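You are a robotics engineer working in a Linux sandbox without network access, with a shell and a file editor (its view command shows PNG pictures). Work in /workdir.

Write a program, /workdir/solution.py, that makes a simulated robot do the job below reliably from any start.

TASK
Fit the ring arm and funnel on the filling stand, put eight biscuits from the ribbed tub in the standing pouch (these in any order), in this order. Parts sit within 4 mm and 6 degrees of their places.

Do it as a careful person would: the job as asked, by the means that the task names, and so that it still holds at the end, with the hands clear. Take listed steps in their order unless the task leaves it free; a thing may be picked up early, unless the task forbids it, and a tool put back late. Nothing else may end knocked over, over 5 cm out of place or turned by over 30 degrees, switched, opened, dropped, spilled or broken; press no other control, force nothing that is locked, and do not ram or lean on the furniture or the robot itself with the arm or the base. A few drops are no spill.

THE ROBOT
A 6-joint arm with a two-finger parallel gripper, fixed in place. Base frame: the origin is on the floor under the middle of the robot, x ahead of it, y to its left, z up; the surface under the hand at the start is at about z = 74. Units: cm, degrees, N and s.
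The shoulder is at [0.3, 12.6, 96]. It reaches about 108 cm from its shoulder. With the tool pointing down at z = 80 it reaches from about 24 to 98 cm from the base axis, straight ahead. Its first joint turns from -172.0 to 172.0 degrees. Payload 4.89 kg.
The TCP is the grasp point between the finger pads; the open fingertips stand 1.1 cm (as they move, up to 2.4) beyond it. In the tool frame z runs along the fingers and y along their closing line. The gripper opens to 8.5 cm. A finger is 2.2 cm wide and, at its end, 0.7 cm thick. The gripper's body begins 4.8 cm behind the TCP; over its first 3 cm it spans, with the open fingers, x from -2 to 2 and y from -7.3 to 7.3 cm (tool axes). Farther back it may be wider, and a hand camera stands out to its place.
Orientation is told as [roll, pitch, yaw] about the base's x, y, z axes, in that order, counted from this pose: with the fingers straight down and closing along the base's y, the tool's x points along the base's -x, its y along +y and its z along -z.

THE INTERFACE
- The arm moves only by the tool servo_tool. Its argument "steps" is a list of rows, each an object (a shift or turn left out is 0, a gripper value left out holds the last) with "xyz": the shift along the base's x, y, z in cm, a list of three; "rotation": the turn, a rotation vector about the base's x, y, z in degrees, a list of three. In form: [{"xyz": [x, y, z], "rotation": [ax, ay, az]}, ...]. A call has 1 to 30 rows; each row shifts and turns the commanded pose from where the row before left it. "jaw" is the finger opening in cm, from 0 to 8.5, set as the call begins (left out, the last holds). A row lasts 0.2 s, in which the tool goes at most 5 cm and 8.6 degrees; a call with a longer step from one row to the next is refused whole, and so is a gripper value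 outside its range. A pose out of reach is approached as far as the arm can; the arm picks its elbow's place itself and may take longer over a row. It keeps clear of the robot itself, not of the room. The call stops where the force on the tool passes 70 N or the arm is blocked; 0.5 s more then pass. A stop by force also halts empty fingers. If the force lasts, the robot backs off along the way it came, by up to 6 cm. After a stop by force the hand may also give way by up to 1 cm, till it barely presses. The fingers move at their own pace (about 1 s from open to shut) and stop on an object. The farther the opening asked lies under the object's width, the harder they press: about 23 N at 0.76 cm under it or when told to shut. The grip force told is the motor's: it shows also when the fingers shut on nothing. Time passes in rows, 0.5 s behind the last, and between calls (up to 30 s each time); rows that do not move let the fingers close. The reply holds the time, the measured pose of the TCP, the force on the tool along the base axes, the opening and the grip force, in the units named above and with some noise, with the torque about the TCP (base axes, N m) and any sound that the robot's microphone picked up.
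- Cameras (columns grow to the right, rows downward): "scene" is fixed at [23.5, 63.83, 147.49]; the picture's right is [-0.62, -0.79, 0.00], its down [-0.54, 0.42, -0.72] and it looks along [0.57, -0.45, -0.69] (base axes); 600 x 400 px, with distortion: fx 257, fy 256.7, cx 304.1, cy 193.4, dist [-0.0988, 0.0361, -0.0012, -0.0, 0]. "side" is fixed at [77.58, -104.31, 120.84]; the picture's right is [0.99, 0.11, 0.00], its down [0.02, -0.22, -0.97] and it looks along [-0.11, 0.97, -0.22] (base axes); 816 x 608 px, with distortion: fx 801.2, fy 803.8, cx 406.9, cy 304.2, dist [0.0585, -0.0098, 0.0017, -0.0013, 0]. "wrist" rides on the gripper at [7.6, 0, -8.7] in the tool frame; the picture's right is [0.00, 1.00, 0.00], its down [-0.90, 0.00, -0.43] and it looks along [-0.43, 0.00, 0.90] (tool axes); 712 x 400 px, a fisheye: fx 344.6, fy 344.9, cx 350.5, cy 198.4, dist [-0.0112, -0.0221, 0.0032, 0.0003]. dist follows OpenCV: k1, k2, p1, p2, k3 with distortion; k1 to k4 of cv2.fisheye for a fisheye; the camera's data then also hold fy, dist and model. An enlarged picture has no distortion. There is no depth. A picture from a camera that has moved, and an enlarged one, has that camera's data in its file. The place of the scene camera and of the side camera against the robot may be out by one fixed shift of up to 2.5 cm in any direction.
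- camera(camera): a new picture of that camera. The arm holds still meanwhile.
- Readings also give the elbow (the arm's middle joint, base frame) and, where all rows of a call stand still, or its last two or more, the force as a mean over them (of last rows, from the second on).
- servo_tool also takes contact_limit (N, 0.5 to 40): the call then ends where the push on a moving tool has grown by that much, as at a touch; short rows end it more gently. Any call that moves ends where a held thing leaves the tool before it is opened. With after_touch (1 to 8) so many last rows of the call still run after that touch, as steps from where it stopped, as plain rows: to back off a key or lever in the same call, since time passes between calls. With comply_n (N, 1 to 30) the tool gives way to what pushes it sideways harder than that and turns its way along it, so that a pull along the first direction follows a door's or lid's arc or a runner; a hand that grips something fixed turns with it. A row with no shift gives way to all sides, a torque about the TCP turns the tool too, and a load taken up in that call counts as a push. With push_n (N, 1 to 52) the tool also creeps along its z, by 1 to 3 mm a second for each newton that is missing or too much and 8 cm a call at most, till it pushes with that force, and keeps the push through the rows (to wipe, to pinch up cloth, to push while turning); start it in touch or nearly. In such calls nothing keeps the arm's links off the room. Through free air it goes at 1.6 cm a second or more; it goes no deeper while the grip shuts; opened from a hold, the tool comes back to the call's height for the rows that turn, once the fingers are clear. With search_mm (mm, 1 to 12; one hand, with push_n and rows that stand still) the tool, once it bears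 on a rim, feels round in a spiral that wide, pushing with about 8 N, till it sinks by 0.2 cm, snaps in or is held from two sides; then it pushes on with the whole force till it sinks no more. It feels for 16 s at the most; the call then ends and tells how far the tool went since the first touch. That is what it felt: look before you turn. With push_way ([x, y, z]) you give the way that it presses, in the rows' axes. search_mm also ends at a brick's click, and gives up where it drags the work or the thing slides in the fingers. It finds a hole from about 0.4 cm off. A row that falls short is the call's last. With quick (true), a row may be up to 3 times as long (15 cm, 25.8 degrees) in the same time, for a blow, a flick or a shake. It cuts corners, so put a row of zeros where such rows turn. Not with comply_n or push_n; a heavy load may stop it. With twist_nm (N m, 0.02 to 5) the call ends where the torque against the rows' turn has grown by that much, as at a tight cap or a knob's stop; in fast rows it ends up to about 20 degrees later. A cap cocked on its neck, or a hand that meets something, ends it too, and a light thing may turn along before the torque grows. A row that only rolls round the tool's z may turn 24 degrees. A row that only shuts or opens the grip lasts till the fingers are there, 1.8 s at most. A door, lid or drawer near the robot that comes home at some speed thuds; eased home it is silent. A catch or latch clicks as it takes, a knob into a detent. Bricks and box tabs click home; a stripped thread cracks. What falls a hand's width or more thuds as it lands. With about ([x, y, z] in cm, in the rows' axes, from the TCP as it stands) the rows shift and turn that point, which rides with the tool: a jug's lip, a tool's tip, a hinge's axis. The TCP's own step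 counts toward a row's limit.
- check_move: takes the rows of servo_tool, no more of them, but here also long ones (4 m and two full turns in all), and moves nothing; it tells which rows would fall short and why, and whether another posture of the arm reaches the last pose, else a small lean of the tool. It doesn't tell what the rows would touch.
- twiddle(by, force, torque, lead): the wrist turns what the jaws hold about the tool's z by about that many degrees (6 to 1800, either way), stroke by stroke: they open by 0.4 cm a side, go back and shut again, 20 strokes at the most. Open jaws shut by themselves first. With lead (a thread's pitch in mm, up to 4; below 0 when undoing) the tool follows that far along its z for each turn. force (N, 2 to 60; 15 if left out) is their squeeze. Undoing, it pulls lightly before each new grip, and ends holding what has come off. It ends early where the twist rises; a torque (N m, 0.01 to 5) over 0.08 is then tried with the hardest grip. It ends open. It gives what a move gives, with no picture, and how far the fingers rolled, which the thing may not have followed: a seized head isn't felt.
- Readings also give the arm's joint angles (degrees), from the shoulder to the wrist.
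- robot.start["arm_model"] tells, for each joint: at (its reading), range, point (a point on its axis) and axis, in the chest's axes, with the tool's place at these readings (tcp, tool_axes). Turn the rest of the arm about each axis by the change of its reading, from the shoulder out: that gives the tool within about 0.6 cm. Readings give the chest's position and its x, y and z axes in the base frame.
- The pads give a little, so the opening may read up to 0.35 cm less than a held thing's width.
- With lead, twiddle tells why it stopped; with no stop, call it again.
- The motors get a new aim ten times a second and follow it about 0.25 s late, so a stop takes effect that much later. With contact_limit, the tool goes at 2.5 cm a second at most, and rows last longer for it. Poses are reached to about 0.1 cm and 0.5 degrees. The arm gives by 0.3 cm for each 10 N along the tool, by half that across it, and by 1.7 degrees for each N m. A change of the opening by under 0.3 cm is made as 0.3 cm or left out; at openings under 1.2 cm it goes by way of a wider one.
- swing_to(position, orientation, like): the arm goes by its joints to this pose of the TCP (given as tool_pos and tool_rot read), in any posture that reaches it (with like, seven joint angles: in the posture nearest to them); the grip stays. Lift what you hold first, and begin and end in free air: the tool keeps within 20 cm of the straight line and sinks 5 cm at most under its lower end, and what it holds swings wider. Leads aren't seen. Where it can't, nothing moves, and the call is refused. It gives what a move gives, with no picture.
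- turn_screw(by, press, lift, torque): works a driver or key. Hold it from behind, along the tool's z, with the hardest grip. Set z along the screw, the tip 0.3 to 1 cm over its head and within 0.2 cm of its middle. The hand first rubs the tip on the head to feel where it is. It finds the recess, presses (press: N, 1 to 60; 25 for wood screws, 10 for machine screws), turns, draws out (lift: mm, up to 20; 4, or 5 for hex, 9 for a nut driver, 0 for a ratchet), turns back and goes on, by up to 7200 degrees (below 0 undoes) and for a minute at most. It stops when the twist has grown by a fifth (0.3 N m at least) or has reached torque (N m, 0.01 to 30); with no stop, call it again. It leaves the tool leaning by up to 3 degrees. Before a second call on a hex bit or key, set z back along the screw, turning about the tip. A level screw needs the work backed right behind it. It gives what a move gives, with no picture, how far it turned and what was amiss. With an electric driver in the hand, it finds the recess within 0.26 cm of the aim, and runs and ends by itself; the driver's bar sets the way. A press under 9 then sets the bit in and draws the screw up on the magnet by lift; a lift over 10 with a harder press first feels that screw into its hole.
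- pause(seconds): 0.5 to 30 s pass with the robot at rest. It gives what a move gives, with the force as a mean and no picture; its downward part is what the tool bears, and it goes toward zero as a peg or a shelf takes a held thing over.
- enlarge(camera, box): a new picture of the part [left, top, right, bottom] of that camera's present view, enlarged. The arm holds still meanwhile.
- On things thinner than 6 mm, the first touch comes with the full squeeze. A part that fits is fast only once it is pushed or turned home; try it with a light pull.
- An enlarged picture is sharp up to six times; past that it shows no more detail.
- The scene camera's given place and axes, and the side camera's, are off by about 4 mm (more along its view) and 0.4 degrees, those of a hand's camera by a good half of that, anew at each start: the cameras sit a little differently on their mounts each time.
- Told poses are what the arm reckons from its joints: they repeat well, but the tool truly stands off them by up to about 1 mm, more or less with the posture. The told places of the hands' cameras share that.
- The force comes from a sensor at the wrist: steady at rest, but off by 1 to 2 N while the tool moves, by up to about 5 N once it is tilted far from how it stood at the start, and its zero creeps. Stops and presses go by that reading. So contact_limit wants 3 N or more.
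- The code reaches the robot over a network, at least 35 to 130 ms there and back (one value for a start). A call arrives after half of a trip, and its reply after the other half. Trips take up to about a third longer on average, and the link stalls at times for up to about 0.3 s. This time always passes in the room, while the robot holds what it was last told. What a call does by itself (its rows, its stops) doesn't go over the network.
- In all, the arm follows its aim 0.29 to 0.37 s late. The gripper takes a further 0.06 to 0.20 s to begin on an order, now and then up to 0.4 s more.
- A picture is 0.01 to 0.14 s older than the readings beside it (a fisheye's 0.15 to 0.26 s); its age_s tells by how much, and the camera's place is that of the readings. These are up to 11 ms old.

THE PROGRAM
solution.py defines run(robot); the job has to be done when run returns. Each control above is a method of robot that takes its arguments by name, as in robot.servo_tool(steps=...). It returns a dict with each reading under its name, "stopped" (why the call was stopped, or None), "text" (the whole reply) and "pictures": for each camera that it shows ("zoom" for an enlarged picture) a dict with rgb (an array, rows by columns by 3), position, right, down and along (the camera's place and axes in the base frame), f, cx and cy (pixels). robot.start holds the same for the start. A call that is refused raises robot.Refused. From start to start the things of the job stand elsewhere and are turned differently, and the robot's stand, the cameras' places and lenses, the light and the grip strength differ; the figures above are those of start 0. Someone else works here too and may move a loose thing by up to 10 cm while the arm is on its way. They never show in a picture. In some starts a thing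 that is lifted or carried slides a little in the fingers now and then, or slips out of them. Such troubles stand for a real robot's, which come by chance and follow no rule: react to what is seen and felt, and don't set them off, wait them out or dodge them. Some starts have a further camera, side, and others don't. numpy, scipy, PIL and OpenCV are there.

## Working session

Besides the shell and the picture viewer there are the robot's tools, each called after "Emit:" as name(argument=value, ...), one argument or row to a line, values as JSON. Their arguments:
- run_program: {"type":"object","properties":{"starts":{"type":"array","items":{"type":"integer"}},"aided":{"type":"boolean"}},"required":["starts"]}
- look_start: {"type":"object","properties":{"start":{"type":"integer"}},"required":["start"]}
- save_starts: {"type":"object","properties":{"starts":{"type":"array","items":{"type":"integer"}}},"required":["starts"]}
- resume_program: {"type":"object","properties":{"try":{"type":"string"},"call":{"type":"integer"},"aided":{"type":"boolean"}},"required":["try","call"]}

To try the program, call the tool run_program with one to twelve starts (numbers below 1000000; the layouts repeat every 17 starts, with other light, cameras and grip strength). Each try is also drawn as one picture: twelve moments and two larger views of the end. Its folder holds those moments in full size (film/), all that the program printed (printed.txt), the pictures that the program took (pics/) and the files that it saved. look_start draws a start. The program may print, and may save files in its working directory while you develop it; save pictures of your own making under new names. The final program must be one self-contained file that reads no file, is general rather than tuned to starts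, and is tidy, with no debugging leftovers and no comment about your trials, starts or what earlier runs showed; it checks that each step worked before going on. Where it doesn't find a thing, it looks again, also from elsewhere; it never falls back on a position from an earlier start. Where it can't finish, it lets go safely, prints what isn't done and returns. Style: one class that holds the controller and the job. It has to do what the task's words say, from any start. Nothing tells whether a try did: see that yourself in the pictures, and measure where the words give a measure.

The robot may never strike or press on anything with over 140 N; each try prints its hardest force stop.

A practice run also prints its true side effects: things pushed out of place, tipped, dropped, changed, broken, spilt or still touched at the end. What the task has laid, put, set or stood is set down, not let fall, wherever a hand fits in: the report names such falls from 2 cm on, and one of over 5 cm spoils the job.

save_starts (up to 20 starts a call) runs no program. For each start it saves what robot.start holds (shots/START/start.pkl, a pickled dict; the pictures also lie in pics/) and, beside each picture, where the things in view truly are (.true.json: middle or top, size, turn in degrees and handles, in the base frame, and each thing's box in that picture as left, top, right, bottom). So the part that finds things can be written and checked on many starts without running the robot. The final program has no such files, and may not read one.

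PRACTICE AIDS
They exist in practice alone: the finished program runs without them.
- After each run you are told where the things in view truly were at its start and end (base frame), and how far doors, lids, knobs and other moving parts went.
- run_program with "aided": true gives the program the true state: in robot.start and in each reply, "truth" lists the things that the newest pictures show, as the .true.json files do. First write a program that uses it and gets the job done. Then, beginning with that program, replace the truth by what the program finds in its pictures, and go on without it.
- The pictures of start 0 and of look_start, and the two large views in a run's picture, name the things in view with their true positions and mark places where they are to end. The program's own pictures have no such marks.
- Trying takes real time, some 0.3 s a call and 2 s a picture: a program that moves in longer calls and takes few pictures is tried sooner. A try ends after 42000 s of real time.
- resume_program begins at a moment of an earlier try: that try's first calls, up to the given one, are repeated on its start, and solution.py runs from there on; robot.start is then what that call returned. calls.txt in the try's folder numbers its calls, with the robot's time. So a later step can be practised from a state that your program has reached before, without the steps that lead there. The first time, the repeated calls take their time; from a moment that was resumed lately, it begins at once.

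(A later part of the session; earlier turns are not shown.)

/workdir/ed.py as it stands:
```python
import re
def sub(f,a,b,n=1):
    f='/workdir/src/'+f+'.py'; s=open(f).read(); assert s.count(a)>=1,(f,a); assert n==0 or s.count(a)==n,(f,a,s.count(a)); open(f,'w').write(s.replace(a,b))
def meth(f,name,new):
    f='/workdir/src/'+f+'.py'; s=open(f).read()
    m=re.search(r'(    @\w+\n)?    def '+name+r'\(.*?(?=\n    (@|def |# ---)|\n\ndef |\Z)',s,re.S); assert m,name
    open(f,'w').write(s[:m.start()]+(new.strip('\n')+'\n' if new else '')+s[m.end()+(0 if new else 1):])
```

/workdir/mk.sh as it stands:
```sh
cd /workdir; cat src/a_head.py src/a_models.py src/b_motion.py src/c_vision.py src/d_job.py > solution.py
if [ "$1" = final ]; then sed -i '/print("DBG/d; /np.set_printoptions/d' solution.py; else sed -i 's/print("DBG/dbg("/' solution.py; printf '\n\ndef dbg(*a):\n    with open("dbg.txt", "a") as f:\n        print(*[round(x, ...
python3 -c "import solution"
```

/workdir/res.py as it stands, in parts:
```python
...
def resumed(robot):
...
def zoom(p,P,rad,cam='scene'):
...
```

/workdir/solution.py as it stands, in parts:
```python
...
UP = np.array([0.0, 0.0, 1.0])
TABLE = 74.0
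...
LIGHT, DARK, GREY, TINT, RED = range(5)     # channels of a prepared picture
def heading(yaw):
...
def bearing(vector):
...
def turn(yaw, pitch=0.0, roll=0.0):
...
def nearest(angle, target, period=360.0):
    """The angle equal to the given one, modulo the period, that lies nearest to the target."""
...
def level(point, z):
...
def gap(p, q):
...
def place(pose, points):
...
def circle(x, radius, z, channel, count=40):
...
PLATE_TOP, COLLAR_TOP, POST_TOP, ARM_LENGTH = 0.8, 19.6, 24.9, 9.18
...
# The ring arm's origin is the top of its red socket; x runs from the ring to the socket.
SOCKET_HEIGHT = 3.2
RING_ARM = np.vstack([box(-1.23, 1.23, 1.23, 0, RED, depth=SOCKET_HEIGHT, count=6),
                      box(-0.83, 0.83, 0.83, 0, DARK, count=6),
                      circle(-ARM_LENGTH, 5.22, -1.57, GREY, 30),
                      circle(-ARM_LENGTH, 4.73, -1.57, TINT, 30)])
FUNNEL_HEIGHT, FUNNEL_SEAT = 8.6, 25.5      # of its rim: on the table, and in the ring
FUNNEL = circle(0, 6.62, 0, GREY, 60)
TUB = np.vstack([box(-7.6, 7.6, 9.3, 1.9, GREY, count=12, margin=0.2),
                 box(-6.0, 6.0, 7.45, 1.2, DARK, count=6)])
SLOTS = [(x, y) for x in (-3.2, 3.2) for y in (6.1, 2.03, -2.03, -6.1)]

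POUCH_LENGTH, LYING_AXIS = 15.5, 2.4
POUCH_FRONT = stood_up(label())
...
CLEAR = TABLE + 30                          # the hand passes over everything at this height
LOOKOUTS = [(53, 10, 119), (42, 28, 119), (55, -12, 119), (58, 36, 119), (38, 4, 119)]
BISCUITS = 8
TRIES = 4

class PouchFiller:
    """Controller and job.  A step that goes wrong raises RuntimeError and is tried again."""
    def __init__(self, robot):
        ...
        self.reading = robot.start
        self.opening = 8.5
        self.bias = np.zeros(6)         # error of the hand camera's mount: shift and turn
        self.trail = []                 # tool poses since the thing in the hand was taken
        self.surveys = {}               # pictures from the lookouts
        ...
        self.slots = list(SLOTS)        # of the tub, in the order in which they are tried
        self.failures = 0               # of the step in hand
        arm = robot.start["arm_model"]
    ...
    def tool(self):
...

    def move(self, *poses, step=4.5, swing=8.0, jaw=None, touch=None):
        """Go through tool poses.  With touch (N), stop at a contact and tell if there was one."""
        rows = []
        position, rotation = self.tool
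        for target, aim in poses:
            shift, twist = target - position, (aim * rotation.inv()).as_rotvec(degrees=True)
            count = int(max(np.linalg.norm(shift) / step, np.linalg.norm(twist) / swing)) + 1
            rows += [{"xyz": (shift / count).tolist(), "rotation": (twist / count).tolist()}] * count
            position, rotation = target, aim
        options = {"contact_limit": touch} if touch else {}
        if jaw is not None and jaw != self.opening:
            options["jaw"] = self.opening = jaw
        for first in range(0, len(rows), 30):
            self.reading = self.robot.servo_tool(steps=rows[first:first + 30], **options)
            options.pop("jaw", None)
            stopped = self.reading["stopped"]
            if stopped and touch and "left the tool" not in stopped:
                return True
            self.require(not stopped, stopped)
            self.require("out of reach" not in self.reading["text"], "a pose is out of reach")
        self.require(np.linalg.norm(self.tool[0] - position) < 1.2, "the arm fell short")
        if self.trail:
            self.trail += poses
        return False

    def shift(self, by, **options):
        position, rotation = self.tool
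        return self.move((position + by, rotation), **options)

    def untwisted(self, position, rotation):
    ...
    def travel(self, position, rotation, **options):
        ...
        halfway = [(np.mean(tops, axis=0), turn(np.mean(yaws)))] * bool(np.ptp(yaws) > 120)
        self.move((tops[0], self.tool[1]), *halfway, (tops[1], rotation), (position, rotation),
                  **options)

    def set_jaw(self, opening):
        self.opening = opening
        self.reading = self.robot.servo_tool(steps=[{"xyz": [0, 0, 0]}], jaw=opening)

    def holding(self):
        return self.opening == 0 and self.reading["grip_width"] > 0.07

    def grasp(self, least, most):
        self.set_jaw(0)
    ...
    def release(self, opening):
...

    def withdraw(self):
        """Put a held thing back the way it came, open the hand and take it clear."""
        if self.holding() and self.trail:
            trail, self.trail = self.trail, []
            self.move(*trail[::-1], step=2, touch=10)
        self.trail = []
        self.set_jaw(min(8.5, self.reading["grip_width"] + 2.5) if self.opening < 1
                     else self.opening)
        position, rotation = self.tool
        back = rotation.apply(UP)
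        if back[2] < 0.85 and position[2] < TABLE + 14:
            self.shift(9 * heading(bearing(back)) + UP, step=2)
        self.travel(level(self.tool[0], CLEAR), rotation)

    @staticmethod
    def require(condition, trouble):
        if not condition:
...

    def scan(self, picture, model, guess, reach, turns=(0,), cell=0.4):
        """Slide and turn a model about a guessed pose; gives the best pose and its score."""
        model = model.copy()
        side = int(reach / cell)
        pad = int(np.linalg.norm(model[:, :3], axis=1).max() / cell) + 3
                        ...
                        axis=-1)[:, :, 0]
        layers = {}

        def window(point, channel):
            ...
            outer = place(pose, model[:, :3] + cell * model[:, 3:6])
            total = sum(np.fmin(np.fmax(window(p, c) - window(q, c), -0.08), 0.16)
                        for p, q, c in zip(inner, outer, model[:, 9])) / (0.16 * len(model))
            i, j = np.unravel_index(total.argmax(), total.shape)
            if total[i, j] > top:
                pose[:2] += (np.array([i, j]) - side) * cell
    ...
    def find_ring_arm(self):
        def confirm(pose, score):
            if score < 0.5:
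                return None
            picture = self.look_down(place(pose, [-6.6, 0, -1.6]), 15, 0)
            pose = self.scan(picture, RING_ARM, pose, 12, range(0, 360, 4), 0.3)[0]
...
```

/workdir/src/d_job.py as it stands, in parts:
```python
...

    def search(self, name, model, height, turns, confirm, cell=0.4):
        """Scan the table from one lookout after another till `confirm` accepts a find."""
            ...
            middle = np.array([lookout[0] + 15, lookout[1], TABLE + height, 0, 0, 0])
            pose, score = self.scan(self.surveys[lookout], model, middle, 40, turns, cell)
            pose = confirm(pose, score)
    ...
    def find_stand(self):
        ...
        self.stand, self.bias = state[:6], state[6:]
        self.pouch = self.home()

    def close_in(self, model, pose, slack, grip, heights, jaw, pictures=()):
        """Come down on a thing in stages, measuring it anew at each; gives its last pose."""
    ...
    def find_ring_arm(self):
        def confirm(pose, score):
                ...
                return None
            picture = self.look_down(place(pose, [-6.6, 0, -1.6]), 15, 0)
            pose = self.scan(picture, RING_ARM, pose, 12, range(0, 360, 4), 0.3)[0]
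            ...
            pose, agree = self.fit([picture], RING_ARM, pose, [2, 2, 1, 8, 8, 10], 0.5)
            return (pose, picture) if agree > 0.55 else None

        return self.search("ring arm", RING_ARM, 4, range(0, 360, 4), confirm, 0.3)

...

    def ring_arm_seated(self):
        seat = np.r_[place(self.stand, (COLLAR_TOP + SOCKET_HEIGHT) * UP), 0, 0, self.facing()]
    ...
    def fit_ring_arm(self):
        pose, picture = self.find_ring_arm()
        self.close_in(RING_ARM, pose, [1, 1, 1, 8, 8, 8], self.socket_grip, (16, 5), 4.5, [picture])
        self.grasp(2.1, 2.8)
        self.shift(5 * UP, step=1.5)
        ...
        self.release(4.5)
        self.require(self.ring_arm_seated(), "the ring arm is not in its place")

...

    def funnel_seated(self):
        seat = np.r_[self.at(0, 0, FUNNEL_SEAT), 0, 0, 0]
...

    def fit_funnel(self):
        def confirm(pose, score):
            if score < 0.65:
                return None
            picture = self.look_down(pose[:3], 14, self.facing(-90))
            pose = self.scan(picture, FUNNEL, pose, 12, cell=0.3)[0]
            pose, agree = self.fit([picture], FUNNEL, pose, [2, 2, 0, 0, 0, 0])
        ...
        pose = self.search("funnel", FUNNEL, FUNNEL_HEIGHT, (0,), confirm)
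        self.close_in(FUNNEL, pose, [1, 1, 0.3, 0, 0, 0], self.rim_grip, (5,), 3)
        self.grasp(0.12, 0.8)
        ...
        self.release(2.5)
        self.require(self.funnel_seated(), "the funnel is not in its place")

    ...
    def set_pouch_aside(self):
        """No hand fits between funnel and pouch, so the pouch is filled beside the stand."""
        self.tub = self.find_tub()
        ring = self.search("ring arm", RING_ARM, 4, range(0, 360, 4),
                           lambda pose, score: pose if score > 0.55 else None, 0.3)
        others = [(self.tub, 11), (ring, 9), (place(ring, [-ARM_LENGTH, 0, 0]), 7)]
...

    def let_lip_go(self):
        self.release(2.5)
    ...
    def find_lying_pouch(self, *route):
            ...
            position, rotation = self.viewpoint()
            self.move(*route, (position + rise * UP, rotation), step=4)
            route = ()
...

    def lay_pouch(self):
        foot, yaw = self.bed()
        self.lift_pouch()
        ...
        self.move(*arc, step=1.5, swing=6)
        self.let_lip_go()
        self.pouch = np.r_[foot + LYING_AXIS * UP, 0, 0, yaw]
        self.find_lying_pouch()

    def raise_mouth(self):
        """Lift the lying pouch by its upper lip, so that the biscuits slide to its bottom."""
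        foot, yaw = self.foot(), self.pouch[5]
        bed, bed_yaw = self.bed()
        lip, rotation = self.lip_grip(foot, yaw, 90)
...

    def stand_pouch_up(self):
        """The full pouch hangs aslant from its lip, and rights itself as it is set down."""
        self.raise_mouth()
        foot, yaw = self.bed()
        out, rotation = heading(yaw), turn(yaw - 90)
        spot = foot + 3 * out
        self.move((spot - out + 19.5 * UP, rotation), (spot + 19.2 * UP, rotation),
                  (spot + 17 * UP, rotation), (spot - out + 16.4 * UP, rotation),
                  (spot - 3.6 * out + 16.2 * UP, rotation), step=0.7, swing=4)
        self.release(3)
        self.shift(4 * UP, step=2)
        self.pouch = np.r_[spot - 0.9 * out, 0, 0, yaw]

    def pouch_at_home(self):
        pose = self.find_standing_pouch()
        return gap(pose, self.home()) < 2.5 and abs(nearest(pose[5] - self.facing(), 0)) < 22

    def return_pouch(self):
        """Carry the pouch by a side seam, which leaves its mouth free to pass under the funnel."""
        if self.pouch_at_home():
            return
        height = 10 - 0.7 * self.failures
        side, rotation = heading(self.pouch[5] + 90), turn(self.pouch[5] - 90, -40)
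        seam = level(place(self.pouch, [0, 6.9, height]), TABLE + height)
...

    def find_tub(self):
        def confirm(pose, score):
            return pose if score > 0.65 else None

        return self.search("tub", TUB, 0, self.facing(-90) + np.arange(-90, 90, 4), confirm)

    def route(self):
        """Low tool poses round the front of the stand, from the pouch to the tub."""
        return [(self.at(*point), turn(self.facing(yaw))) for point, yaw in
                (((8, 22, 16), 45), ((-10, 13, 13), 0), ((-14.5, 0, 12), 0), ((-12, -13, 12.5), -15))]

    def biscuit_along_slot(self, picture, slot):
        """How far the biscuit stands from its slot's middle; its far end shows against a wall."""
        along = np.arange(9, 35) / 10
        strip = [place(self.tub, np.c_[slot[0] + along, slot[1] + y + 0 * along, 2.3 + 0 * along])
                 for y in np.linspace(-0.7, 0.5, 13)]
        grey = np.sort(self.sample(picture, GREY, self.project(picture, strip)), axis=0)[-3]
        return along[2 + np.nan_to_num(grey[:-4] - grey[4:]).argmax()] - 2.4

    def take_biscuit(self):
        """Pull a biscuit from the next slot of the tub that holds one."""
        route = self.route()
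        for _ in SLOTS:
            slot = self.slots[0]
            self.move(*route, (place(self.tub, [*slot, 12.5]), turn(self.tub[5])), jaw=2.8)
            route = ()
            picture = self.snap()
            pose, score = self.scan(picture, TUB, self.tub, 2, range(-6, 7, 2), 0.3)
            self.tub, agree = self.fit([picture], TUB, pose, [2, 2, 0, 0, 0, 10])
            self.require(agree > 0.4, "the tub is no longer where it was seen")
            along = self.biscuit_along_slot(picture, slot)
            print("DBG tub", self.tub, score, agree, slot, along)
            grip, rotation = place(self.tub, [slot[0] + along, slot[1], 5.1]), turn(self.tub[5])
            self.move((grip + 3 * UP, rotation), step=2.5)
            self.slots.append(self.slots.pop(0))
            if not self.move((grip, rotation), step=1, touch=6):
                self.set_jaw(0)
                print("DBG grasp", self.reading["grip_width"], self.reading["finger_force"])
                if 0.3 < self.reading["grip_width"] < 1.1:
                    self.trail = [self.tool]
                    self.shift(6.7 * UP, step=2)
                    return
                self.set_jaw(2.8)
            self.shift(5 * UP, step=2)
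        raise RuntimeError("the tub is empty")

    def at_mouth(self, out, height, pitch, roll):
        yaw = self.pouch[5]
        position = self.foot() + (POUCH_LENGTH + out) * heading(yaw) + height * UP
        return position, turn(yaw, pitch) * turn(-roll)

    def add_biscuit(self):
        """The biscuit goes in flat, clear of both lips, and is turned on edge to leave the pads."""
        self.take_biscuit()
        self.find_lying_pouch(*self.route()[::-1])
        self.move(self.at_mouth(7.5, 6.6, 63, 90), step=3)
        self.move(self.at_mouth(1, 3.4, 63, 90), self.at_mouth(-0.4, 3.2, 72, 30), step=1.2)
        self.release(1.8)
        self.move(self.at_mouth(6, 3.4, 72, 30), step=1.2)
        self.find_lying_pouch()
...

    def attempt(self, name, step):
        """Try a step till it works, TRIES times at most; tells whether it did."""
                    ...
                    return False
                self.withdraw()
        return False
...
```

View /workdir/v/a.jpg

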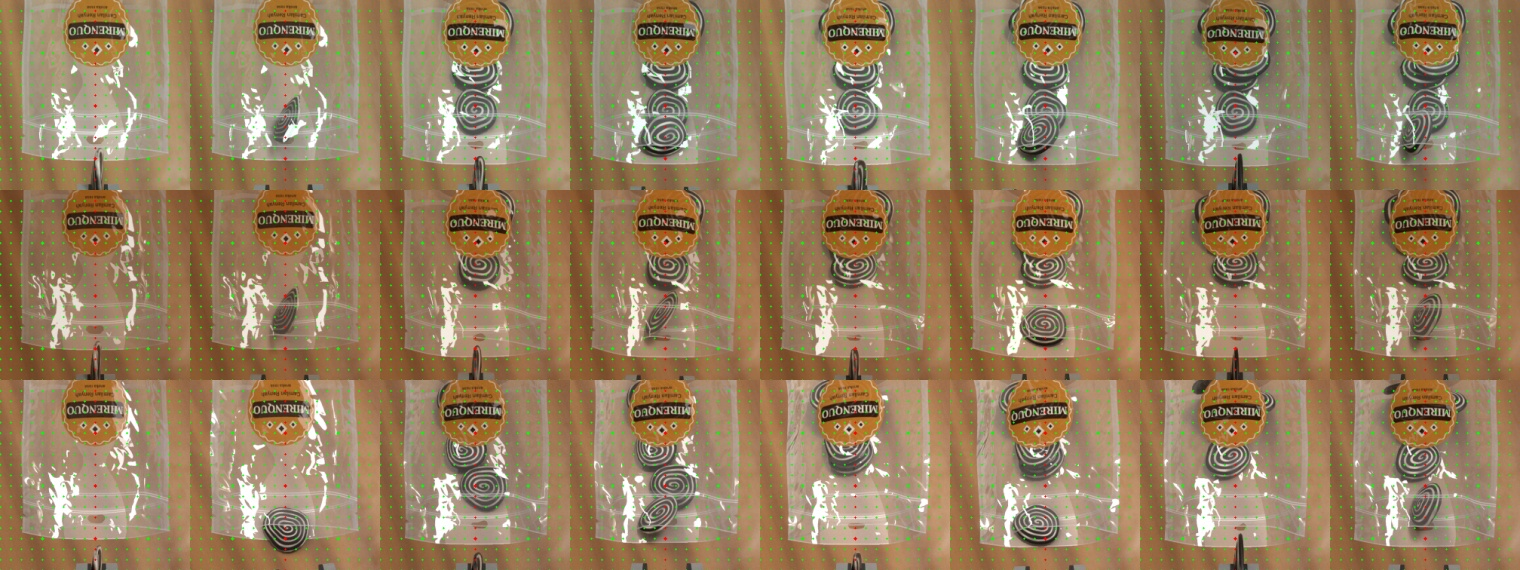

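```bash
cd /workdir; cat > e4.py <<'EOF'
from ed import *
# ---- models
sub('a_models','''POUCH_LENGTH, LYING_AXIS''','''BISCUIT = np.vstack([circle(0, 2.2, 0, GREY, 24), circle(0, 2.2, 0, DARK, 12)])

POUCH_LENGTH, LYING_AXIS''')
sub('a_models','''TRIES = 4''','''SAFE_SQUEEZE = 26                           # N; stronger jaws are not told to shut on a biscuit
TRIES = 5''')
# ---- motion
meth('b_motion','move','''
    def move(self, *poses, step=4.5, swing=8.0, jaw=None, touch=None):
        """Go through tool poses.  With touch (N), stop at a contact and tell if there was one."""
        rows = []
        position, rotation = self.tool
        for target, aim in poses:
            shift, twist = target - position, (aim * rotation.inv()).as_rotvec(degrees=True)
            count = int(max(np.linalg.norm(shift) / step, np.linalg.norm(twist) / swing)) + 1
            rows += [{"xyz": list(shift / count), "rotation": list(twist / count)}] * count
            position, rotation = target, aim
        options = {"contact_limit": touch} if touch else {}
        if jaw is not None and jaw != self.opening:
            options["jaw"] = self.opening = jaw
        stopped = None
        while rows and not stopped:
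            self.reading = self.robot.servo_tool(steps=rows[:30], **options)
            self.require("out of reach" not in self.reading["text"], "a pose is out of reach")
            rows, stopped = rows[30:], self.reading["stopped"]
            options.pop("jaw", None)
        if self.trail:
            passed = np.argmin([np.linalg.norm(target - self.tool[0]) for target, _ in poses])
            self.trail += [*poses[:passed], self.tool]
        if stopped and touch and "left the tool" not in stopped:
            return True
        self.require(not stopped, stopped)
        self.require(np.linalg.norm(self.tool[0] - position) < 1.2, "the arm fell short")
        return False
'''.replace('list(shift / count)','(shift / count).tolist()').replace('list(twist / count)','(twist / count).tolist()').replace('''rows += [{"xyz": (shift / count).tolist(), "rotation": (twist / count).tolist()}] * count''','''row = {"xyz": (shift / count).tolist(), "rotation": (twist / count).tolist()}
            rows += [row] * count'''))
sub('b_motion','''    def set_jaw(self''','''    def aloft(self):
        return self.tool[0][2] > CLEAR - 1

    def follow(self, *poses, **options):
        """Follow a low route; from up high, come down on its end instead."""
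        if self.aloft():
            self.travel(*poses[-1], **options)
        else:
            self.move(*poses, **options)

    def set_jaw(self''')
meth('b_motion','holding','''
    def holding(self):
        return self.reading["finger_force"] > 2 and self.reading["grip_width"] > 0.07
''')
meth('b_motion','withdraw','''
    def withdraw(self):
        """Put a held thing back the way it came, open the hand and take it clear."""
        trail, self.trail, self.surveys = self.trail, [], {}
        if trail and self.holding():
            self.move(*trail[::-1], step=2, touch=10)
        if self.reading["finger_force"] > 2:
            self.opening = min(8.5, self.reading["grip_width"] + 2.3)
        self.set_jaw(self.opening)
        position, rotation = self.tool
        back = rotation.apply(UP)
        if back[2] < 0.85 and position[2] < TABLE + 14:
            room = np.clip(self.spare_reach(position, rotation) - 2, 0, 9)
            self.shift(room * heading(bearing(back)) + UP, step=2, touch=10)
        self.travel(level(self.tool[0], CLEAR), rotation)
''')
sub('b_motion','''        self.move((tops[0], self.tool[1]), *halfway, (tops[1], rotation), (position, rotation),
                  **options)''','''        self.move((tops[0], self.tool[1]), *halfway, (tops[1], rotation),
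                  *[(position, rotation)] * bool(position[2] < CLEAR), **options)''')
# ---- vision
sub('c_vision','''turns=(0,), cell=0.4):
        """Slide and turn a model about a guessed pose; gives the best pose and its score."""
        model = model.copy()
''','''turns=(0,), cell=0.4, allowed=None):
        """Slide and turn a model about a guessed pose; gives the best pose and its score.

        allowed, if given, tells which of a list of places count.
        """
''')
sub('c_vision','''        layers = {}
''','''        places = grid[pad:-pad, pad:-pad]
        counts = allowed(places.reshape(-1, 3)).reshape(places.shape[:2]) if allowed else 1
        layers = {}
''')
sub('c_vision','''            total = sum(np.fmin(np.fmax(window(p, c) - window(q, c), -0.08), 0.16)
                        for p, q, c in zip(inner, outer, model[:, 9])) / (0.16 * len(model))
''','''            total = sum(np.fmin(np.fmax(window(p, c) - window(q, c), -0.08), 0.16)
                        for p, q, c in zip(inner, outer, model[:, 9]))
            total = total * counts / (0.16 * len(model))
''')
sub('c_vision','''    def scan(self''','''    def patch(self, picture, channel, pose, xs, ys, z):
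        """A channel on a level grid that is given in a thing's own frame."""
        points = [place(pose, [[x, y, z] for x in xs]) for y in ys]
        return self.sample(picture, channel, self.project(picture, points))

    def scan(self''')
sub('b_motion','''        self.failures = 0 ''','''        self.fitted = set()             # parts that have been let go on the stand
        self.failures = 0 ''')
# ---- ring arm
meth('d_job','ring_arm_seated','''
    def ring_arm_on_stand(self):
        """The ring arm's pose, if it is on the post, and whether that is its place."""
        seat = np.r_[place(self.stand, (COLLAR_TOP + SOCKET_HEIGHT) * UP), 0, 0, self.facing()]
        middle = place(seat, RING_ARM_MIDDLE)
        pictures = [self.look_down(middle, 9.5, self.facing(yaw), 16) for yaw in (0, -90)]
        pose, agree = self.fit(pictures, RING_ARM, seat, [1, 1, 1, 4, 4, 4], 0.5)
        print("DBG seated", pose - seat, agree)
        if agree < 0.4:
            return None, False
        return pose, (np.linalg.norm(place(pose, RING_ARM_MIDDLE) - middle) < 0.38
                      and np.abs(pose - seat)[3:].max() < 5)
''')
sub('d_job','place(pose, [-6.6, 0, -1.6]), 15','place(pose, RING_ARM_MIDDLE), 15')
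sub('a_models','SOCKET_HEIGHT = 3.2\n','SOCKET_HEIGHT, RING_ARM_MIDDLE = 3.2, [-6.6, 0, -1.6]\n')
sub('d_job','return (pose, picture) if agree > 0.55','return (pose, [picture]) if agree > 0.55')
sub('d_job','''        pose, picture = self.find_ring_arm()
        self.close_in(RING_ARM, pose, [1, 1, 1, 8, 8, 8], self.socket_grip, (16, 5), 4.5, [picture])
''','''        pose, seated = self.ring_arm_on_stand() if "ring arm" in self.fitted else (None, False)
        if seated:
            return
        pose, pictures = self.find_ring_arm() if pose is None else (pose, [])
        self.close_in(RING_ARM, pose, [1, 1, 1, 8, 8, 8], self.socket_grip, (16, 5), 4.5, pictures)
''')
sub('d_job','''        self.require(self.ring_arm_seated(), ''','''        self.fitted.add("ring arm")
        self.require(self.ring_arm_on_stand()[1], ''')
# ---- funnel
meth('d_job','funnel_seated','''
    def find_funnel(self):
        def confirm(pose, score):
            if score < 0.65:
                return None
            picture = self.look_down(pose[:3], 14, self.facing(-90))
            pose = self.scan(picture, FUNNEL, pose, 12, cell=0.3)[0]
            pose, agree = self.fit([picture], FUNNEL, pose, [2, 2, 0, 0, 0, 0])
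            return pose if agree > 0.5 else None

        return self.search("funnel", FUNNEL, FUNNEL_HEIGHT, (0,), confirm)

    def funnel_on_stand(self):
        """The funnel's pose, if it is in the ring, and whether that is its place."""
        seat = np.r_[self.at(0, 0, FUNNEL_SEAT), 0, 0, 0]
        pictures = [self.look_down(seat[:3], 9, self.facing(yaw), 20, CLEAR + 3)
                    for yaw in (-90, 0)]
        pose, agree = self.fit(pictures, FUNNEL, seat, [1, 1, 1, 5, 5, 0])
        print("DBG funnel", pose - seat, agree)
        if agree < 0.3:
            return None, False
        return pose, np.linalg.norm((pose - seat)[:3]) < 0.38 and np.hypot(*pose[3:5]) < 5
''')
s=open('src/d_job.py').read(); i=s.index('    def fit_funnel'); j=s.index('        self.close_in(FUNNEL')
open('src/d_job.py','w').write(s[:i]+'''    def fit_funnel(self):
        pose, seated = self.funnel_on_stand() if "funnel" in self.fitted else (None, False)
        if seated:
            return
        pose = self.find_funnel() if pose is None else pose
'''+s[j:])
sub('d_job','''        self.require(self.funnel_seated(), ''','''        self.fitted.add("funnel")
        self.require(self.funnel_on_stand()[1], ''')
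# ---- pouch
sub('d_job','''            self.move(*route, (position + rise * UP, rotation), step=4)''','''            self.follow(*route, (position + rise * UP, rotation), step=4)''')
meth('d_job','let_lip_go','')
sub('d_job','''    def lay_pouch(self):
''','''    def pouch_lies(self):
        """Look for the pouch on its bed."""
        before, (foot, yaw) = self.pouch, self.bed()
        self.pouch = np.r_[foot + LYING_AXIS * UP, 0, 0, yaw]
        try:
            self.find_lying_pouch()
        except RuntimeError:
            self.pouch = before
        return self.pouch is not before

    def leave_pouch_lying(self):
        self.release(2.5)
        self.shift(4 * heading(self.bed()[1]), step=2)
        self.require(self.pouch_lies(), "the pouch does not lie on its bed")

    def lay_pouch(self):
        if self.failures and self.pouch_lies():
            return
''')
sub('d_job','''        self.let_lip_go()
        self.pouch = np.r_[foot + LYING_AXIS * UP, 0, 0, yaw]
        self.find_lying_pouch()
''','''        self.leave_pouch_lying()
''',2)
sub('d_job','''        foot, yaw = self.foot(), self.pouch[5]
        bed,''','''        if self.aloft():
            self.find_lying_pouch()
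        foot, yaw = self.foot(), self.pouch[5]
        bed,''')
meth('d_job','stand_pouch_up','''
    def stand_pouch_up(self):
        """The full pouch hangs aslant from its lip, and rights itself as it is set down."""
        if not self.failures or self.pouch_lies():
            self.raise_mouth()
            foot, yaw = self.bed()
            out, rotation = heading(yaw), turn(yaw - 90)
            self.pouch = np.r_[foot + 2.1 * out, 0, 0, yaw]
            way = (2, 19.5), (3, 19.2), (3, 17), (2, 16.4), (-0.6, 16.2)
            self.move(*[(foot + ahead * out + height * UP, rotation) for ahead, height in way],
                      step=0.7, swing=4)
            self.release(3)
            self.shift(4 * UP, step=2)
        self.find_standing_pouch()
''')
meth('d_job','pouch_at_home','''
    def pouch_at_home(self):
        return (gap(self.pouch, self.home()) < 2.5
                and abs(nearest(self.pouch[5] - self.facing(), 0)) < 22)
''')
sub('d_job','''        if self.pouch_at_home():
            return
        height = 10 - 0.7 * self.failures
''','''        if self.failures:
            self.stand_pouch_up()
        if self.pouch_at_home():
            return
        height = 10 - 0.7 * (self.failures % 3)
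''')
sub('d_job','''        self.pouch = self.home()
        self.require(self.pouch_at_home()''','''        self.pouch = self.home()
        self.find_standing_pouch()
        self.require(self.pouch_at_home()''')
# ---- biscuits
meth('d_job','find_tub','''
    def find_tub(self):
        """The tub's pose, taken the way round that keeps the hand's camera off the funnel."""
        pose = self.search("tub", TUB, 0, self.facing(-90) + np.arange(-90, 90, 4),
                           lambda pose, score: pose if score > 0.65 else None)
        room = min(gap(place(pose, [x - 9.5, y, 0]), self.home()) for x, y in SLOTS)
        print("DBG room", room)
        return pose if room > 5.5 else pose + [0, 0, 0, 0, 0, 180]
''')
meth('d_job','biscuit_along_slot','''
    def biscuit_along_slot(self, picture, slot):
        """How far the biscuit stands from its slot's middle; its far end shows against a wall."""
        along, across = np.arange(9, 35) / 10, np.linspace(-0.7, 0.5, 13)
        strip = self.patch(picture, GREY, self.tub, slot[0] + along, slot[1] + across, 2.3)
        grey = np.sort(strip, axis=0)[-3]
        return along[2 + np.nan_to_num(grey[:-4] - grey[4:]).argmax()] - 2.4
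''')
meth('d_job','take_biscuit','''
    def take_biscuit(self):
        """Pull a biscuit from the next slot of the tub that holds one."""
        route = self.route()
        for _ in SLOTS:
            slot = self.slots[0]
            self.follow(*route, (place(self.tub, [*slot, 12.5]), turn(self.tub[5])))
            route = ()
            self.set_jaw(0)             # shows the jaws' strength, and makes their stroke repeat
            squeeze = 0 if self.reading["finger_force"] < SAFE_SQUEEZE else 0.28
            print("DBG strength", self.reading["finger_force"], self.reading["grip_width"])
            self.set_jaw(2.8)
            picture = self.snap()
            pose = self.scan(picture, TUB, self.tub, 2, range(-6, 7, 2), 0.3)[0]
            pose, agree = self.fit([picture], TUB, pose, [2, 2, 0, 0, 0, 10])
            self.require(agree > 0.4, "the tub is no longer where it was seen")
            self.tub = pose
            along = self.biscuit_along_slot(picture, slot)
            print("DBG tub", self.tub, agree, slot, along)
            grip, rotation = place(pose, [slot[0] + along, slot[1], 5.0]), turn(pose[5])
            self.move((grip + 3 * UP, rotation), step=2.5)
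            self.slots.append(self.slots.pop(0))
            if not self.move((grip, rotation), step=1, touch=6):
                self.set_jaw(squeeze)
                print("DBG grasp", self.reading["grip_width"], self.reading["finger_force"])
                if self.holding() and 0.3 < self.reading["grip_width"] < 1.1:
                    self.trail = [self.tool]
                    self.shift(6.8 * UP, step=2)
                    return
                self.set_jaw(2.8)
            self.shift(5 * UP, step=2)
        raise RuntimeError("the tub is empty")

    def in_the_open(self, points):
        """Which points lie near the biscuits' route, but clear of stand, tub and lying pouch."""
        def within(pose, x0, x1, y0, y1):
            x, y, _ = turn(-pose[5]).apply(points - pose[:3]).T
            return (x0 < x) & (x < x1) & (y0 < y) & (y < y1)

        home = self.home()
        return ((within(home, -22, 12, -36, 40) | within(home, 12, 36, 12, 42))
                & ~within(home, -7, 13, -8, 8) & ~within(self.tub, -8.5, 8.5, -10, 10)
                & ~within(self.pouch, -2, POUCH_LENGTH, -7, 7))

    def find_stray(self):
        """Where a biscuit lies that has got away, if one is to be seen."""
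        def confirm(pose, score):
            print("DBG stray?", pose, score)
            if score < 0.6:
                return None
            picture = self.look_down(pose[:3], 6, self.stray_grip(pose)[1], sight=5)
            pose, score = self.scan(picture, BISCUIT, pose, 3)
            face = np.linspace(-1.2, 1.2, 25)
            stripes = np.std(self.patch(picture, LIGHT, pose, face, face, 0))
            print("DBG stray", pose, score, stripes)
            if score < 0.7 or not stripes > 0.25:
                return None
            return self.fit([picture], BISCUIT, pose, [1, 1, 0, 0, 0, 0])[0]

        try:
            return self.search("biscuit", BISCUIT, 0.6, (0,), confirm, allowed=self.in_the_open)
        except RuntimeError:
            return None

    def stray_grip(self, pose):
        """The point and the yaw at which a leaning hand has most room to take a flat biscuit."""
        spot = level(pose, TABLE + 2)
        tall = [(self.home(), 8), (self.at(24, -4), 17)]
        low = [(place(self.pouch, [x, 0, 0]), 7) for x in (4, 10)] + [(self.tub, 11)]

        def room(yaw):
            body, side = spot + 11 * heading(yaw), 4 * heading(yaw + 90)
            return min(self.spare_reach(spot + 6 * UP, turn(yaw, 40)) - 2,
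                       *[gap(body, other) - size - 6 for other, size in tall],
                       *[gap(finger, other) - size for other, size in low
                         for finger in (spot + side, spot - side)], 4)

        straight = self.untwisted(spot, turn(0))
        return spot, max((straight + yaw for yaw in sorted(range(-135, 136, 15), key=abs)), key=room)

    def take_stray(self, pose):
        """Take a flat biscuit edge to edge, closing by steps till it is held."""
        spot, yaw = self.stray_grip(pose)
        self.travel(spot + 1.6 * heading(yaw) + 4 * UP, turn(yaw, 40), jaw=6.6)
        self.require(self.shift(-5.5 * UP, step=0.4, touch=5), "the table is not to be felt")
        print("DBG table", self.tool[0][2] - TABLE)
        self.shift(0.25 * UP)
        for opening in np.arange(4.7, 3.2, -0.35):
            self.set_jaw(float(opening))
            print("DBG edge", opening, self.reading["grip_width"], self.reading["finger_force"])
            if self.reading["finger_force"] > 9:
                break
        self.require(self.holding(), "the fingers missed the biscuit")
        self.trail = [self.tool]
        self.travel(level(self.tool[0], CLEAR), self.tool[1])
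''')
sub('d_job','confirm, cell=0.4):','confirm, **options):')
sub('d_job','middle, 40, turns, cell)','middle, 40, turns, **options)')
sub('d_job','confirm, 0.3)','confirm, cell=0.3)')
sub('d_job','else None, 0.3)','else None, cell=0.3)')
meth('d_job','add_biscuit','''
    def load_in_mouth(self, picture):
        """The area that biscuits darken just inside the lying pouch's mouth."""
        grid = np.arange(9.5, 15.5, 0.1), np.arange(-5, 5, 0.1), -1.2
        shade = sum(self.patch(picture, channel, self.pouch, *grid) for channel in (GREY, DARK))
        return 0.01 * np.sum(shade > np.nanmedian(shade) + 0.25)

    def add_biscuit(self):
        """The biscuit goes in flat, clear of both lips, and is let go on the lower wall."""
        stray = None
        if self.failures:
            self.tub = self.find_tub()
            stray = self.find_stray()
        if stray is None:
            self.take_biscuit()
            way = (7.5, 6.6, 63, 90), (0.6, 3.4, 63, 90), (-1, 3.2, 72, 30), (6, 3.4, 72, 30)
        else:
            self.take_stray(stray)
            way = (7, 6, 66, 0), (1.5, 3.4, 66, 0), (-1.3, 2.8, 70, 0), (6, 3.6, 70, 0)
        near, through, inside, out = (self.at_mouth(*pose) for pose in way)
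''')
sub('d_job','''        near, through, inside, out = (self.at_mouth(*pose) for pose in way)
''','''        load = self.load_in_mouth(self.find_lying_pouch(*self.route()[::-1]))
        near, through, inside, out = (self.at_mouth(*pose) for pose in way)
        self.move(near, step=3)
        self.move(through, inside, step=1.2)
        self.release(self.reading["grip_width"] + 1.2)
        self.move(out, step=1.2)
        gain = self.load_in_mouth(self.find_lying_pouch()) - load
        print("DBG gain", load, gain)
        self.require(gain > 0.8, "the biscuit does not show in the pouch")
''')
s=open('src/d_job.py').read(); i=s.index('    def attempt')
open('src/d_job.py','w').write(s[:i]+'''    def works(self, name, action):
        try:
            action()
        except (RuntimeError, self.robot.Refused) as trouble:
            print(f"Trouble ({name}): {trouble}")
            print("DBG trouble", trouble, self.reading["clock"], self.tool[0], self.reading["grip_width"], self.reading["finger_force"], self.reading.get("heard"))
            return False
        return True

    def attempt(self, name, step):
        """Try a step till it works, letting go after each failure; tells whether it did."""
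        for self.failures in range(TRIES):
            print("DBG step", name, self.reading["clock"])
            print("DBG state", {k: np.round(getattr(self, k), 3).tolist() for k in ("stand", "bias", "tub", "pouch", "slots", "opening") if getattr(self, k) is not None})
            if self.works(name, step):
                return True
            if not any(self.works("let go", self.withdraw) for _ in range(3)):
                break
        return False

    def work_through(self, steps):
        """Take the steps in their order; gives those that are left undone."""
        while steps and self.attempt(*steps[0]):
            steps = steps[1:]
        return steps

    def run(self):
        np.set_printoptions(precision=2, suppress=True, linewidth=170)
        opening = [("find the stand", self.find_stand),
                   ("set the pouch aside", self.set_pouch_aside),
                   ("fit the ring arm", self.fit_ring_arm),
                   ("fit the funnel", self.fit_funnel),
                   ("lay the pouch down", self.lay_pouch)]
        filling = [("put biscuit 1 in", self.add_biscuit)]
        for number in range(2, BISCUITS + 1):
            filling += [(f"make room for biscuit {number}", self.tip_pouch),
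                        (f"put biscuit {number} in", self.add_biscuit)]
        closing = [("stand the pouch up", self.stand_pouch_up),
                   ("put the pouch back", self.return_pouch),
                   ("see that the funnel still sits", self.fit_funnel)]
        undone = self.work_through(opening)
        if undone:
            undone += filling + closing
        else:
            undone = self.work_through(filling) + self.work_through(closing)
        self.works("leave", lambda: self.travel(np.array(LOOKOUTS[0], float), turn(0)))
        print("Not done: " + "; ".join(name for name, _ in undone) if undone else "Done.")


def run(robot):
    PouchFiller(robot).run()
''')
EOF
python3 e4.py && sh mk.sh && python3 res.py 033_start43 "biscuit 4" && cat >> solution.py <<'EOF'
def run(robot):
    p=resumed(robot); p.opening=.41; p.withdraw(); p.failures=1
    p.works('x',p.add_biscuit); p.failures=0; p.works('tip',p.tip_pouch)
EOF
```

```text
 step put biscuit 4 in 316.9 call 168
```

Emit:
resume_program(
  try="033_start43",
  call=178,
)

```text
start 43: the program ran to its end; ended at 446 s after 71 calls; force stops 0; side effects: fill pouch was pushed out of place; fill biscuit was dropped, not set down; biscuit was let fall 8 cm into its place; picture: runs/054_start43/film.png
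truly, at the start (base frame, cm): ring arm middle [48.1, 22.4, 75.9], turned 77.0 degrees; wide funnel middle [67.7, 45.8, 78.3], turned -106.0 degrees; biscuit middle [88.4, -1.7, 76.3], turned -46.0 degrees; standing pouch middle [67.9, 19.8, 82.0]; biscuit middle [81.0, 0.5, 76.3], turned -46.0 degrees; biscuit middle [89.8, 8.5, 76.4], turned -45.0 degrees; biscuit middle [86.3, 6.4, 76.3], turned -56.0 degrees; biscuit middle [91.4, 1.1, 76.3], turned -46.0 degrees; biscuit middle [85.0, -3.9, 76.3], turned -57.0 degrees; biscuit middle [84.0, 3.0, 76.4], turned -45.0 degrees; biscuit middle [93.8, 4.3, 76.3], turned -57.0 degrees
truly, at the end (base frame, cm): ring arm middle [69.7, 21.6, 95.2], turned -45.0 degrees; wide funnel middle [67.9, 19.9, 95.2], turned -101.0 degrees; biscuit middle [64.9, 41.7, 74.4], turned 29.0 degrees; standing pouch middle [61.8, 45.8, 76.9]; biscuit middle [65.3, 41.6, 75.7], turned 66.0 degrees; biscuit middle [64.7, 41.5, 75.1], turned 34.0 degrees; biscuit middle [60.8, -3.3, 74.4], turned 89.0 degrees; biscuit middle [62.2, 45.2, 74.5], turned 24.0 degrees; biscuit middle [85.0, -3.9, 76.3], turned -57.0 degrees; biscuit middle [88.4, -1.7, 76.3], turned -46.0 degrees; biscuit middle [91.4, 1.1, 76.3], turned -46.0 degrees; ring rest middle [48.0, 26.9, 75.0], turned -51.0 degrees; light switch rocker middle [69.6, 76.7, 124.3], turned to 7.0 degrees (shut -7.0, open 7.0)
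truly, parts that move: light switch rocker turns from -7 (shut) to 7 (open) degrees: 7 at the start, 7 to 7 on the way, 7 at the end
```

```bash
cd /workdir; cat runs/054_start43/dbg.txt; python3 mos.py v/a.jpg 3 520 $(ls runs/054_start43/pics/*.png | head -6)
```

```text
 room 12.98
 stray? [60.8 -3.2 74.6  0.   0.   0. ] 0.65
 stray [60.8 -3.6 74.6  0.   0.   0. ] 0.54 0.506395
 stray? [60.6 -2.8 74.6  0.   0.   0. ] 0.62
 stray [61.  -3.2 74.6  0.   0.   0. ] 0.57 0.5025126
 stray? [60.8 -3.2 74.6  0.   0.   0. ] 0.7
 stray [60.8 -3.6 74.6  0.   0.   0. ] 0.55 0.503665
 stray? [61.  -2.8 74.6  0.   0.   0. ] 0.62
 stray [61.  -3.2 74.6  0.   0.   0. ] 0.62 0.5046702
 stray? [60.6 -3.2 74.6  0.   0.   0. ] 0.74
 stray [61.  -3.2 74.6  0.   0.   0. ] 0.6 0.503612
 strength 14.5 0.0
 tub [ 87.56   2.54  74.     0.     0.   -46.79] 0.71 (-3.2, -6.1) -0.8
 grasp 0.0 17.1
 strength 17.2 0.0
 tub [ 87.65   2.35  74.     0.     0.   -46.89] 0.84 (3.2, 6.1) -0.6
 grasp 0.65 21.0
 lying [ 0.58 -0.    2.4 ] [  5.58   0.   124.21] 0.9 0.54
 lying [0.39 0.13 2.4 ] [  5.58   0.   120.13] 0.9 0.54
 gain 0.18 8.13
 grasp 0.14 20.5
 lying [0.45 0.02 2.4 ] [  5.18   0.   125.07] 0.92 0.5
```

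View /workdir/v/a.jpg

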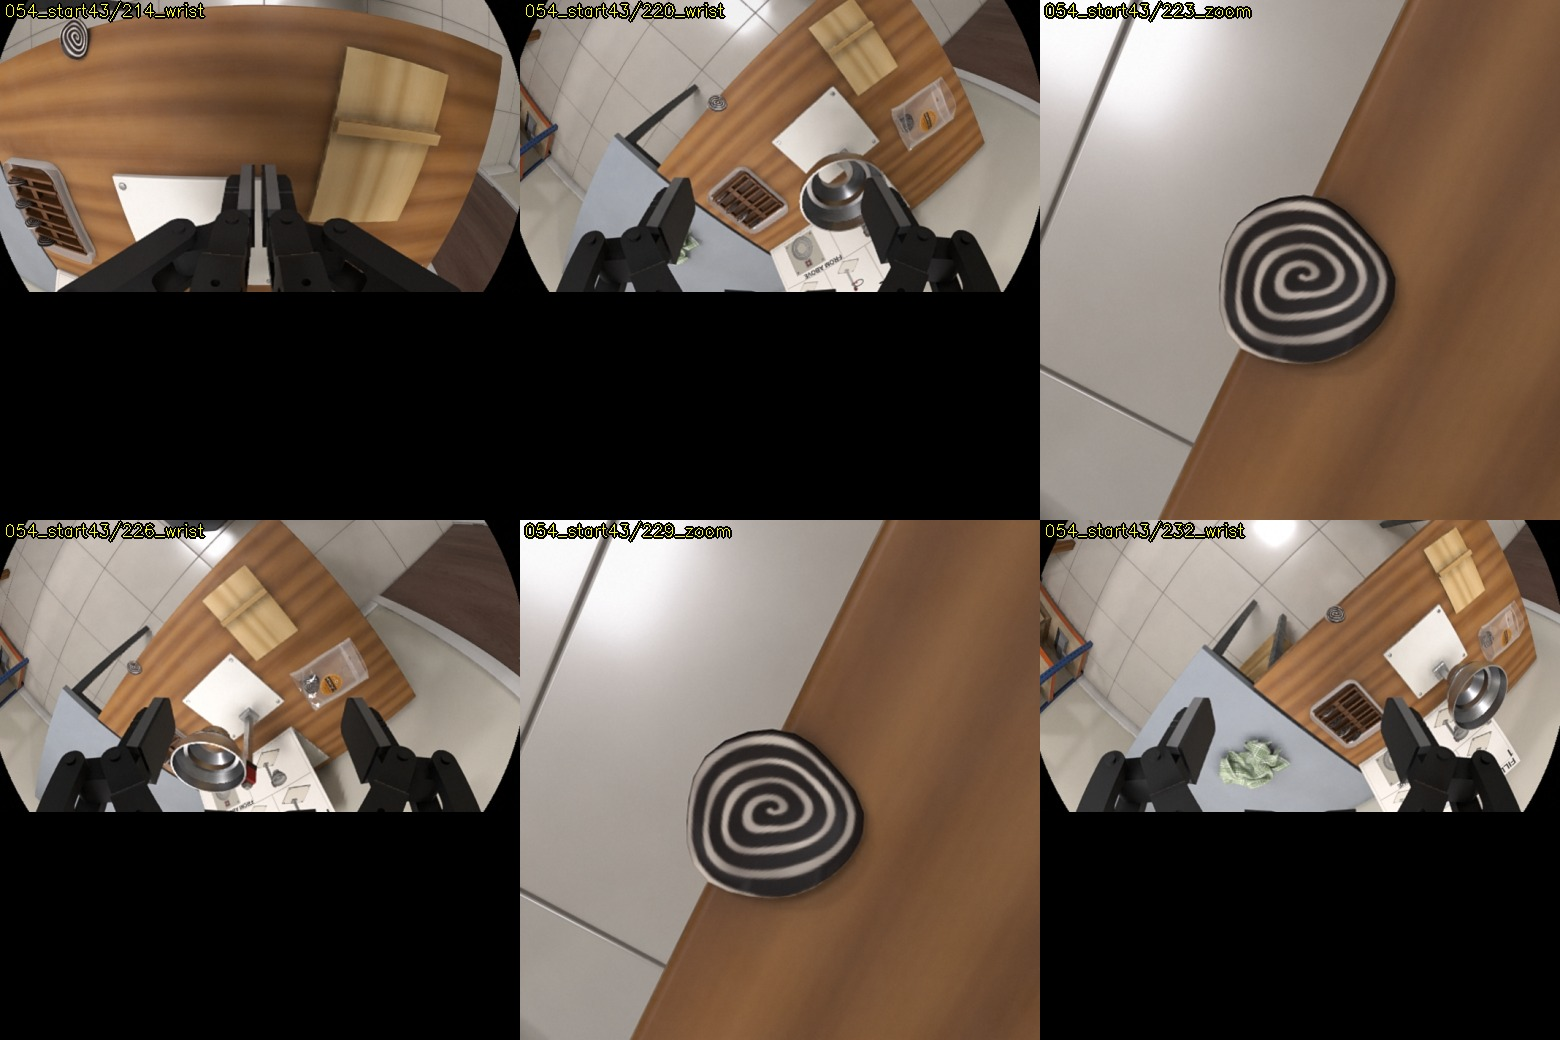

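```bash
cd /workdir; cat > e5.py <<'EOF'
from ed import *
sub('d_job','''            if score < 0.6:
                return None
            picture = self.look_down(pose[:3], 6''','''            if score < 0.5:
                return None
            picture = self.look_down(pose[:3], 6''')
sub('d_job','''            face = np.linspace(-1.2, 1.2, 25)
            stripes = np.std(self.patch(picture, LIGHT, pose, face, face, 0))
''','''            steps = np.linspace(-1.2, 1.2, 25)
            face = self.patch(picture, LIGHT, pose, steps, steps, 0)
            stripes = min(np.median(np.abs(np.diff(face, axis=axis))) for axis in (0, 1))
''')
sub('d_job','if score < 0.7 or not stripes > 0.25:','if score < 0.4 or not stripes > 0.06:')
sub('d_job','''            self.set_jaw(0)             # shows the jaws' strength, and makes their stroke repeat
            squeeze = 0 if self.reading["finger_force"] < SAFE_SQUEEZE else 0.28
            print("DBG strength", self.reading["finger_force"], self.reading["grip_width"])
''','''            self.set_jaw(0)             # a part stroke repeats only after a full one
''')
sub('d_job','self.set_jaw(squeeze)','self.set_jaw(0 if self.strength < SAFE_SQUEEZE else 0.28)')
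sub('b_motion','''jaw=opening)
''','''jaw=opening)
        self.strength = max(self.strength, self.reading["finger_force"])
''')
sub('b_motion','''        self.opening = 8.5
''','''        self.opening = 8.5
        self.strength = 0.0             # the hardest squeeze that the jaws have shown
''')
sub('d_job','"slots", "opening")','"slots", "opening", "strength")')
EOF
python3 e5.py; cat > s.sh <<'EOF'
sh mk.sh && python3 res.py $1 "biscuit" -1 && tail -1 runs/$1/calls.txt && cat >> solution.py <<'EOT'
def run(robot):
    p=resumed(robot); p.opening=.41; p.withdraw(); p.failures=1; p.strength=30
    rel=p.release
    def release(o):
        zoom(p,p.tool[0],11); rel(o); p.release=rel
    p.release=release
    p.works('x',p.add_biscuit); p.failures=0; p.works('tip',p.tip_pouch)
EOT
EOF
sh s.sh 033_start43
```

```text
 step put biscuit 4 in 316.9 call 168
178 335.2 s camera
```

Emit:
resume_program(
  try="033_start43",
  call=178,
)

```text
start 43: the program ran to its end; ended at 375 s after 24 calls; force stops 1, the hardest at 86 N; side effects: fill pouch was pushed out of place; fill funnel is still touched; fill biscuit was dropped, not set down; biscuit was let fall 8 cm into its place; picture: runs/055_start43/film.png
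truly, at the start (base frame, cm): ring arm middle [48.1, 22.4, 75.9], turned 77.0 degrees; wide funnel middle [67.7, 45.8, 78.3], turned -106.0 degrees; biscuit middle [88.4, -1.7, 76.3], turned -46.0 degrees; standing pouch middle [67.9, 19.8, 82.0]; biscuit middle [81.0, 0.5, 76.3], turned -46.0 degrees; biscuit middle [89.8, 8.5, 76.4], turned -45.0 degrees; biscuit middle [86.3, 6.4, 76.3], turned -56.0 degrees; biscuit middle [91.4, 1.1, 76.3], turned -46.0 degrees; biscuit middle [85.0, -3.9, 76.3], turned -57.0 degrees; biscuit middle [84.0, 3.0, 76.4], turned -45.0 degrees; biscuit middle [93.8, 4.3, 76.3], turned -57.0 degrees
truly, at the end (base frame, cm): ring arm middle [69.6, 21.7, 95.3], turned -46.0 degrees; wide funnel middle [67.7, 20.1, 95.2], turned -103.0 degrees; biscuit middle [65.0, 41.8, 74.4], turned 29.0 degrees; standing pouch middle [61.9, 45.7, 76.9]; biscuit middle [65.4, 41.5, 75.8], turned 65.0 degrees; biscuit middle [64.9, 41.5, 75.1], turned 32.0 degrees; biscuit middle [60.4, -3.3, 74.4], turned 89.0 degrees; biscuit middle [91.4, 1.1, 76.3], turned -46.0 degrees; biscuit middle [85.0, -3.9, 76.3], turned -57.0 degrees; biscuit middle [93.8, 4.3, 76.3], turned -57.0 degrees; biscuit middle [88.4, -1.7, 76.3], turned -46.0 degrees; ring rest middle [48.0, 26.9, 75.0], turned -51.0 degrees; ribbed tub middle [87.7, 2.4, 75.1], turned -47.0 degrees; leaflet middle [100.3, 29.6, 87.3], turned -45.0 degrees
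Trouble (x): stopped in row 3: the held thing left the tool; the commanded pose is now the measured one
Trouble (tip): stopped in row 11: the force on the tool passed its limit at 86 N (the readings are from after the stop); the commanded pose is now the measured one
```

```bash
cd /workdir; cat runs/055_start43/dbg.txt; python3 mos.py v/a.jpg 5 300 $(ls runs/055_start43/pics/*zoom.png | head -5)
```

```text
 room 12.98
 stray? [ 82.4 -14.8  74.6   0.    0.    0. ] 0.6
 stray [ 85.2 -17.6  74.6   0.    0.    0. ] 0.13 0.027914524
 stray? [60.6 -2.8 74.6  0.   0.   0. ] 0.62
 stray [61.  -3.2 74.6  0.   0.   0. ] 0.59 0.08059895
 table 2.04
 edge 4.7 4.75 1.0
 edge 4.35 4.39 1.3
 edge 4.0 4.07 1.3
 edge 3.65 3.89 2.8
 edge 3.3 3.56 5.7
 trouble stopped in row 3: the held thing left the tool; the commanded pose is now the measured one 372.4 [62.52 -3.86 85.33] 3.24 0.1 None
 trouble stopped in row 11: the force on the tool passed its limit at 86 N (the readings are from after the stop); the commanded pose is now the measured one 375.0 [61.63 10.29 86.3 ] 3.53 0.2 None
```

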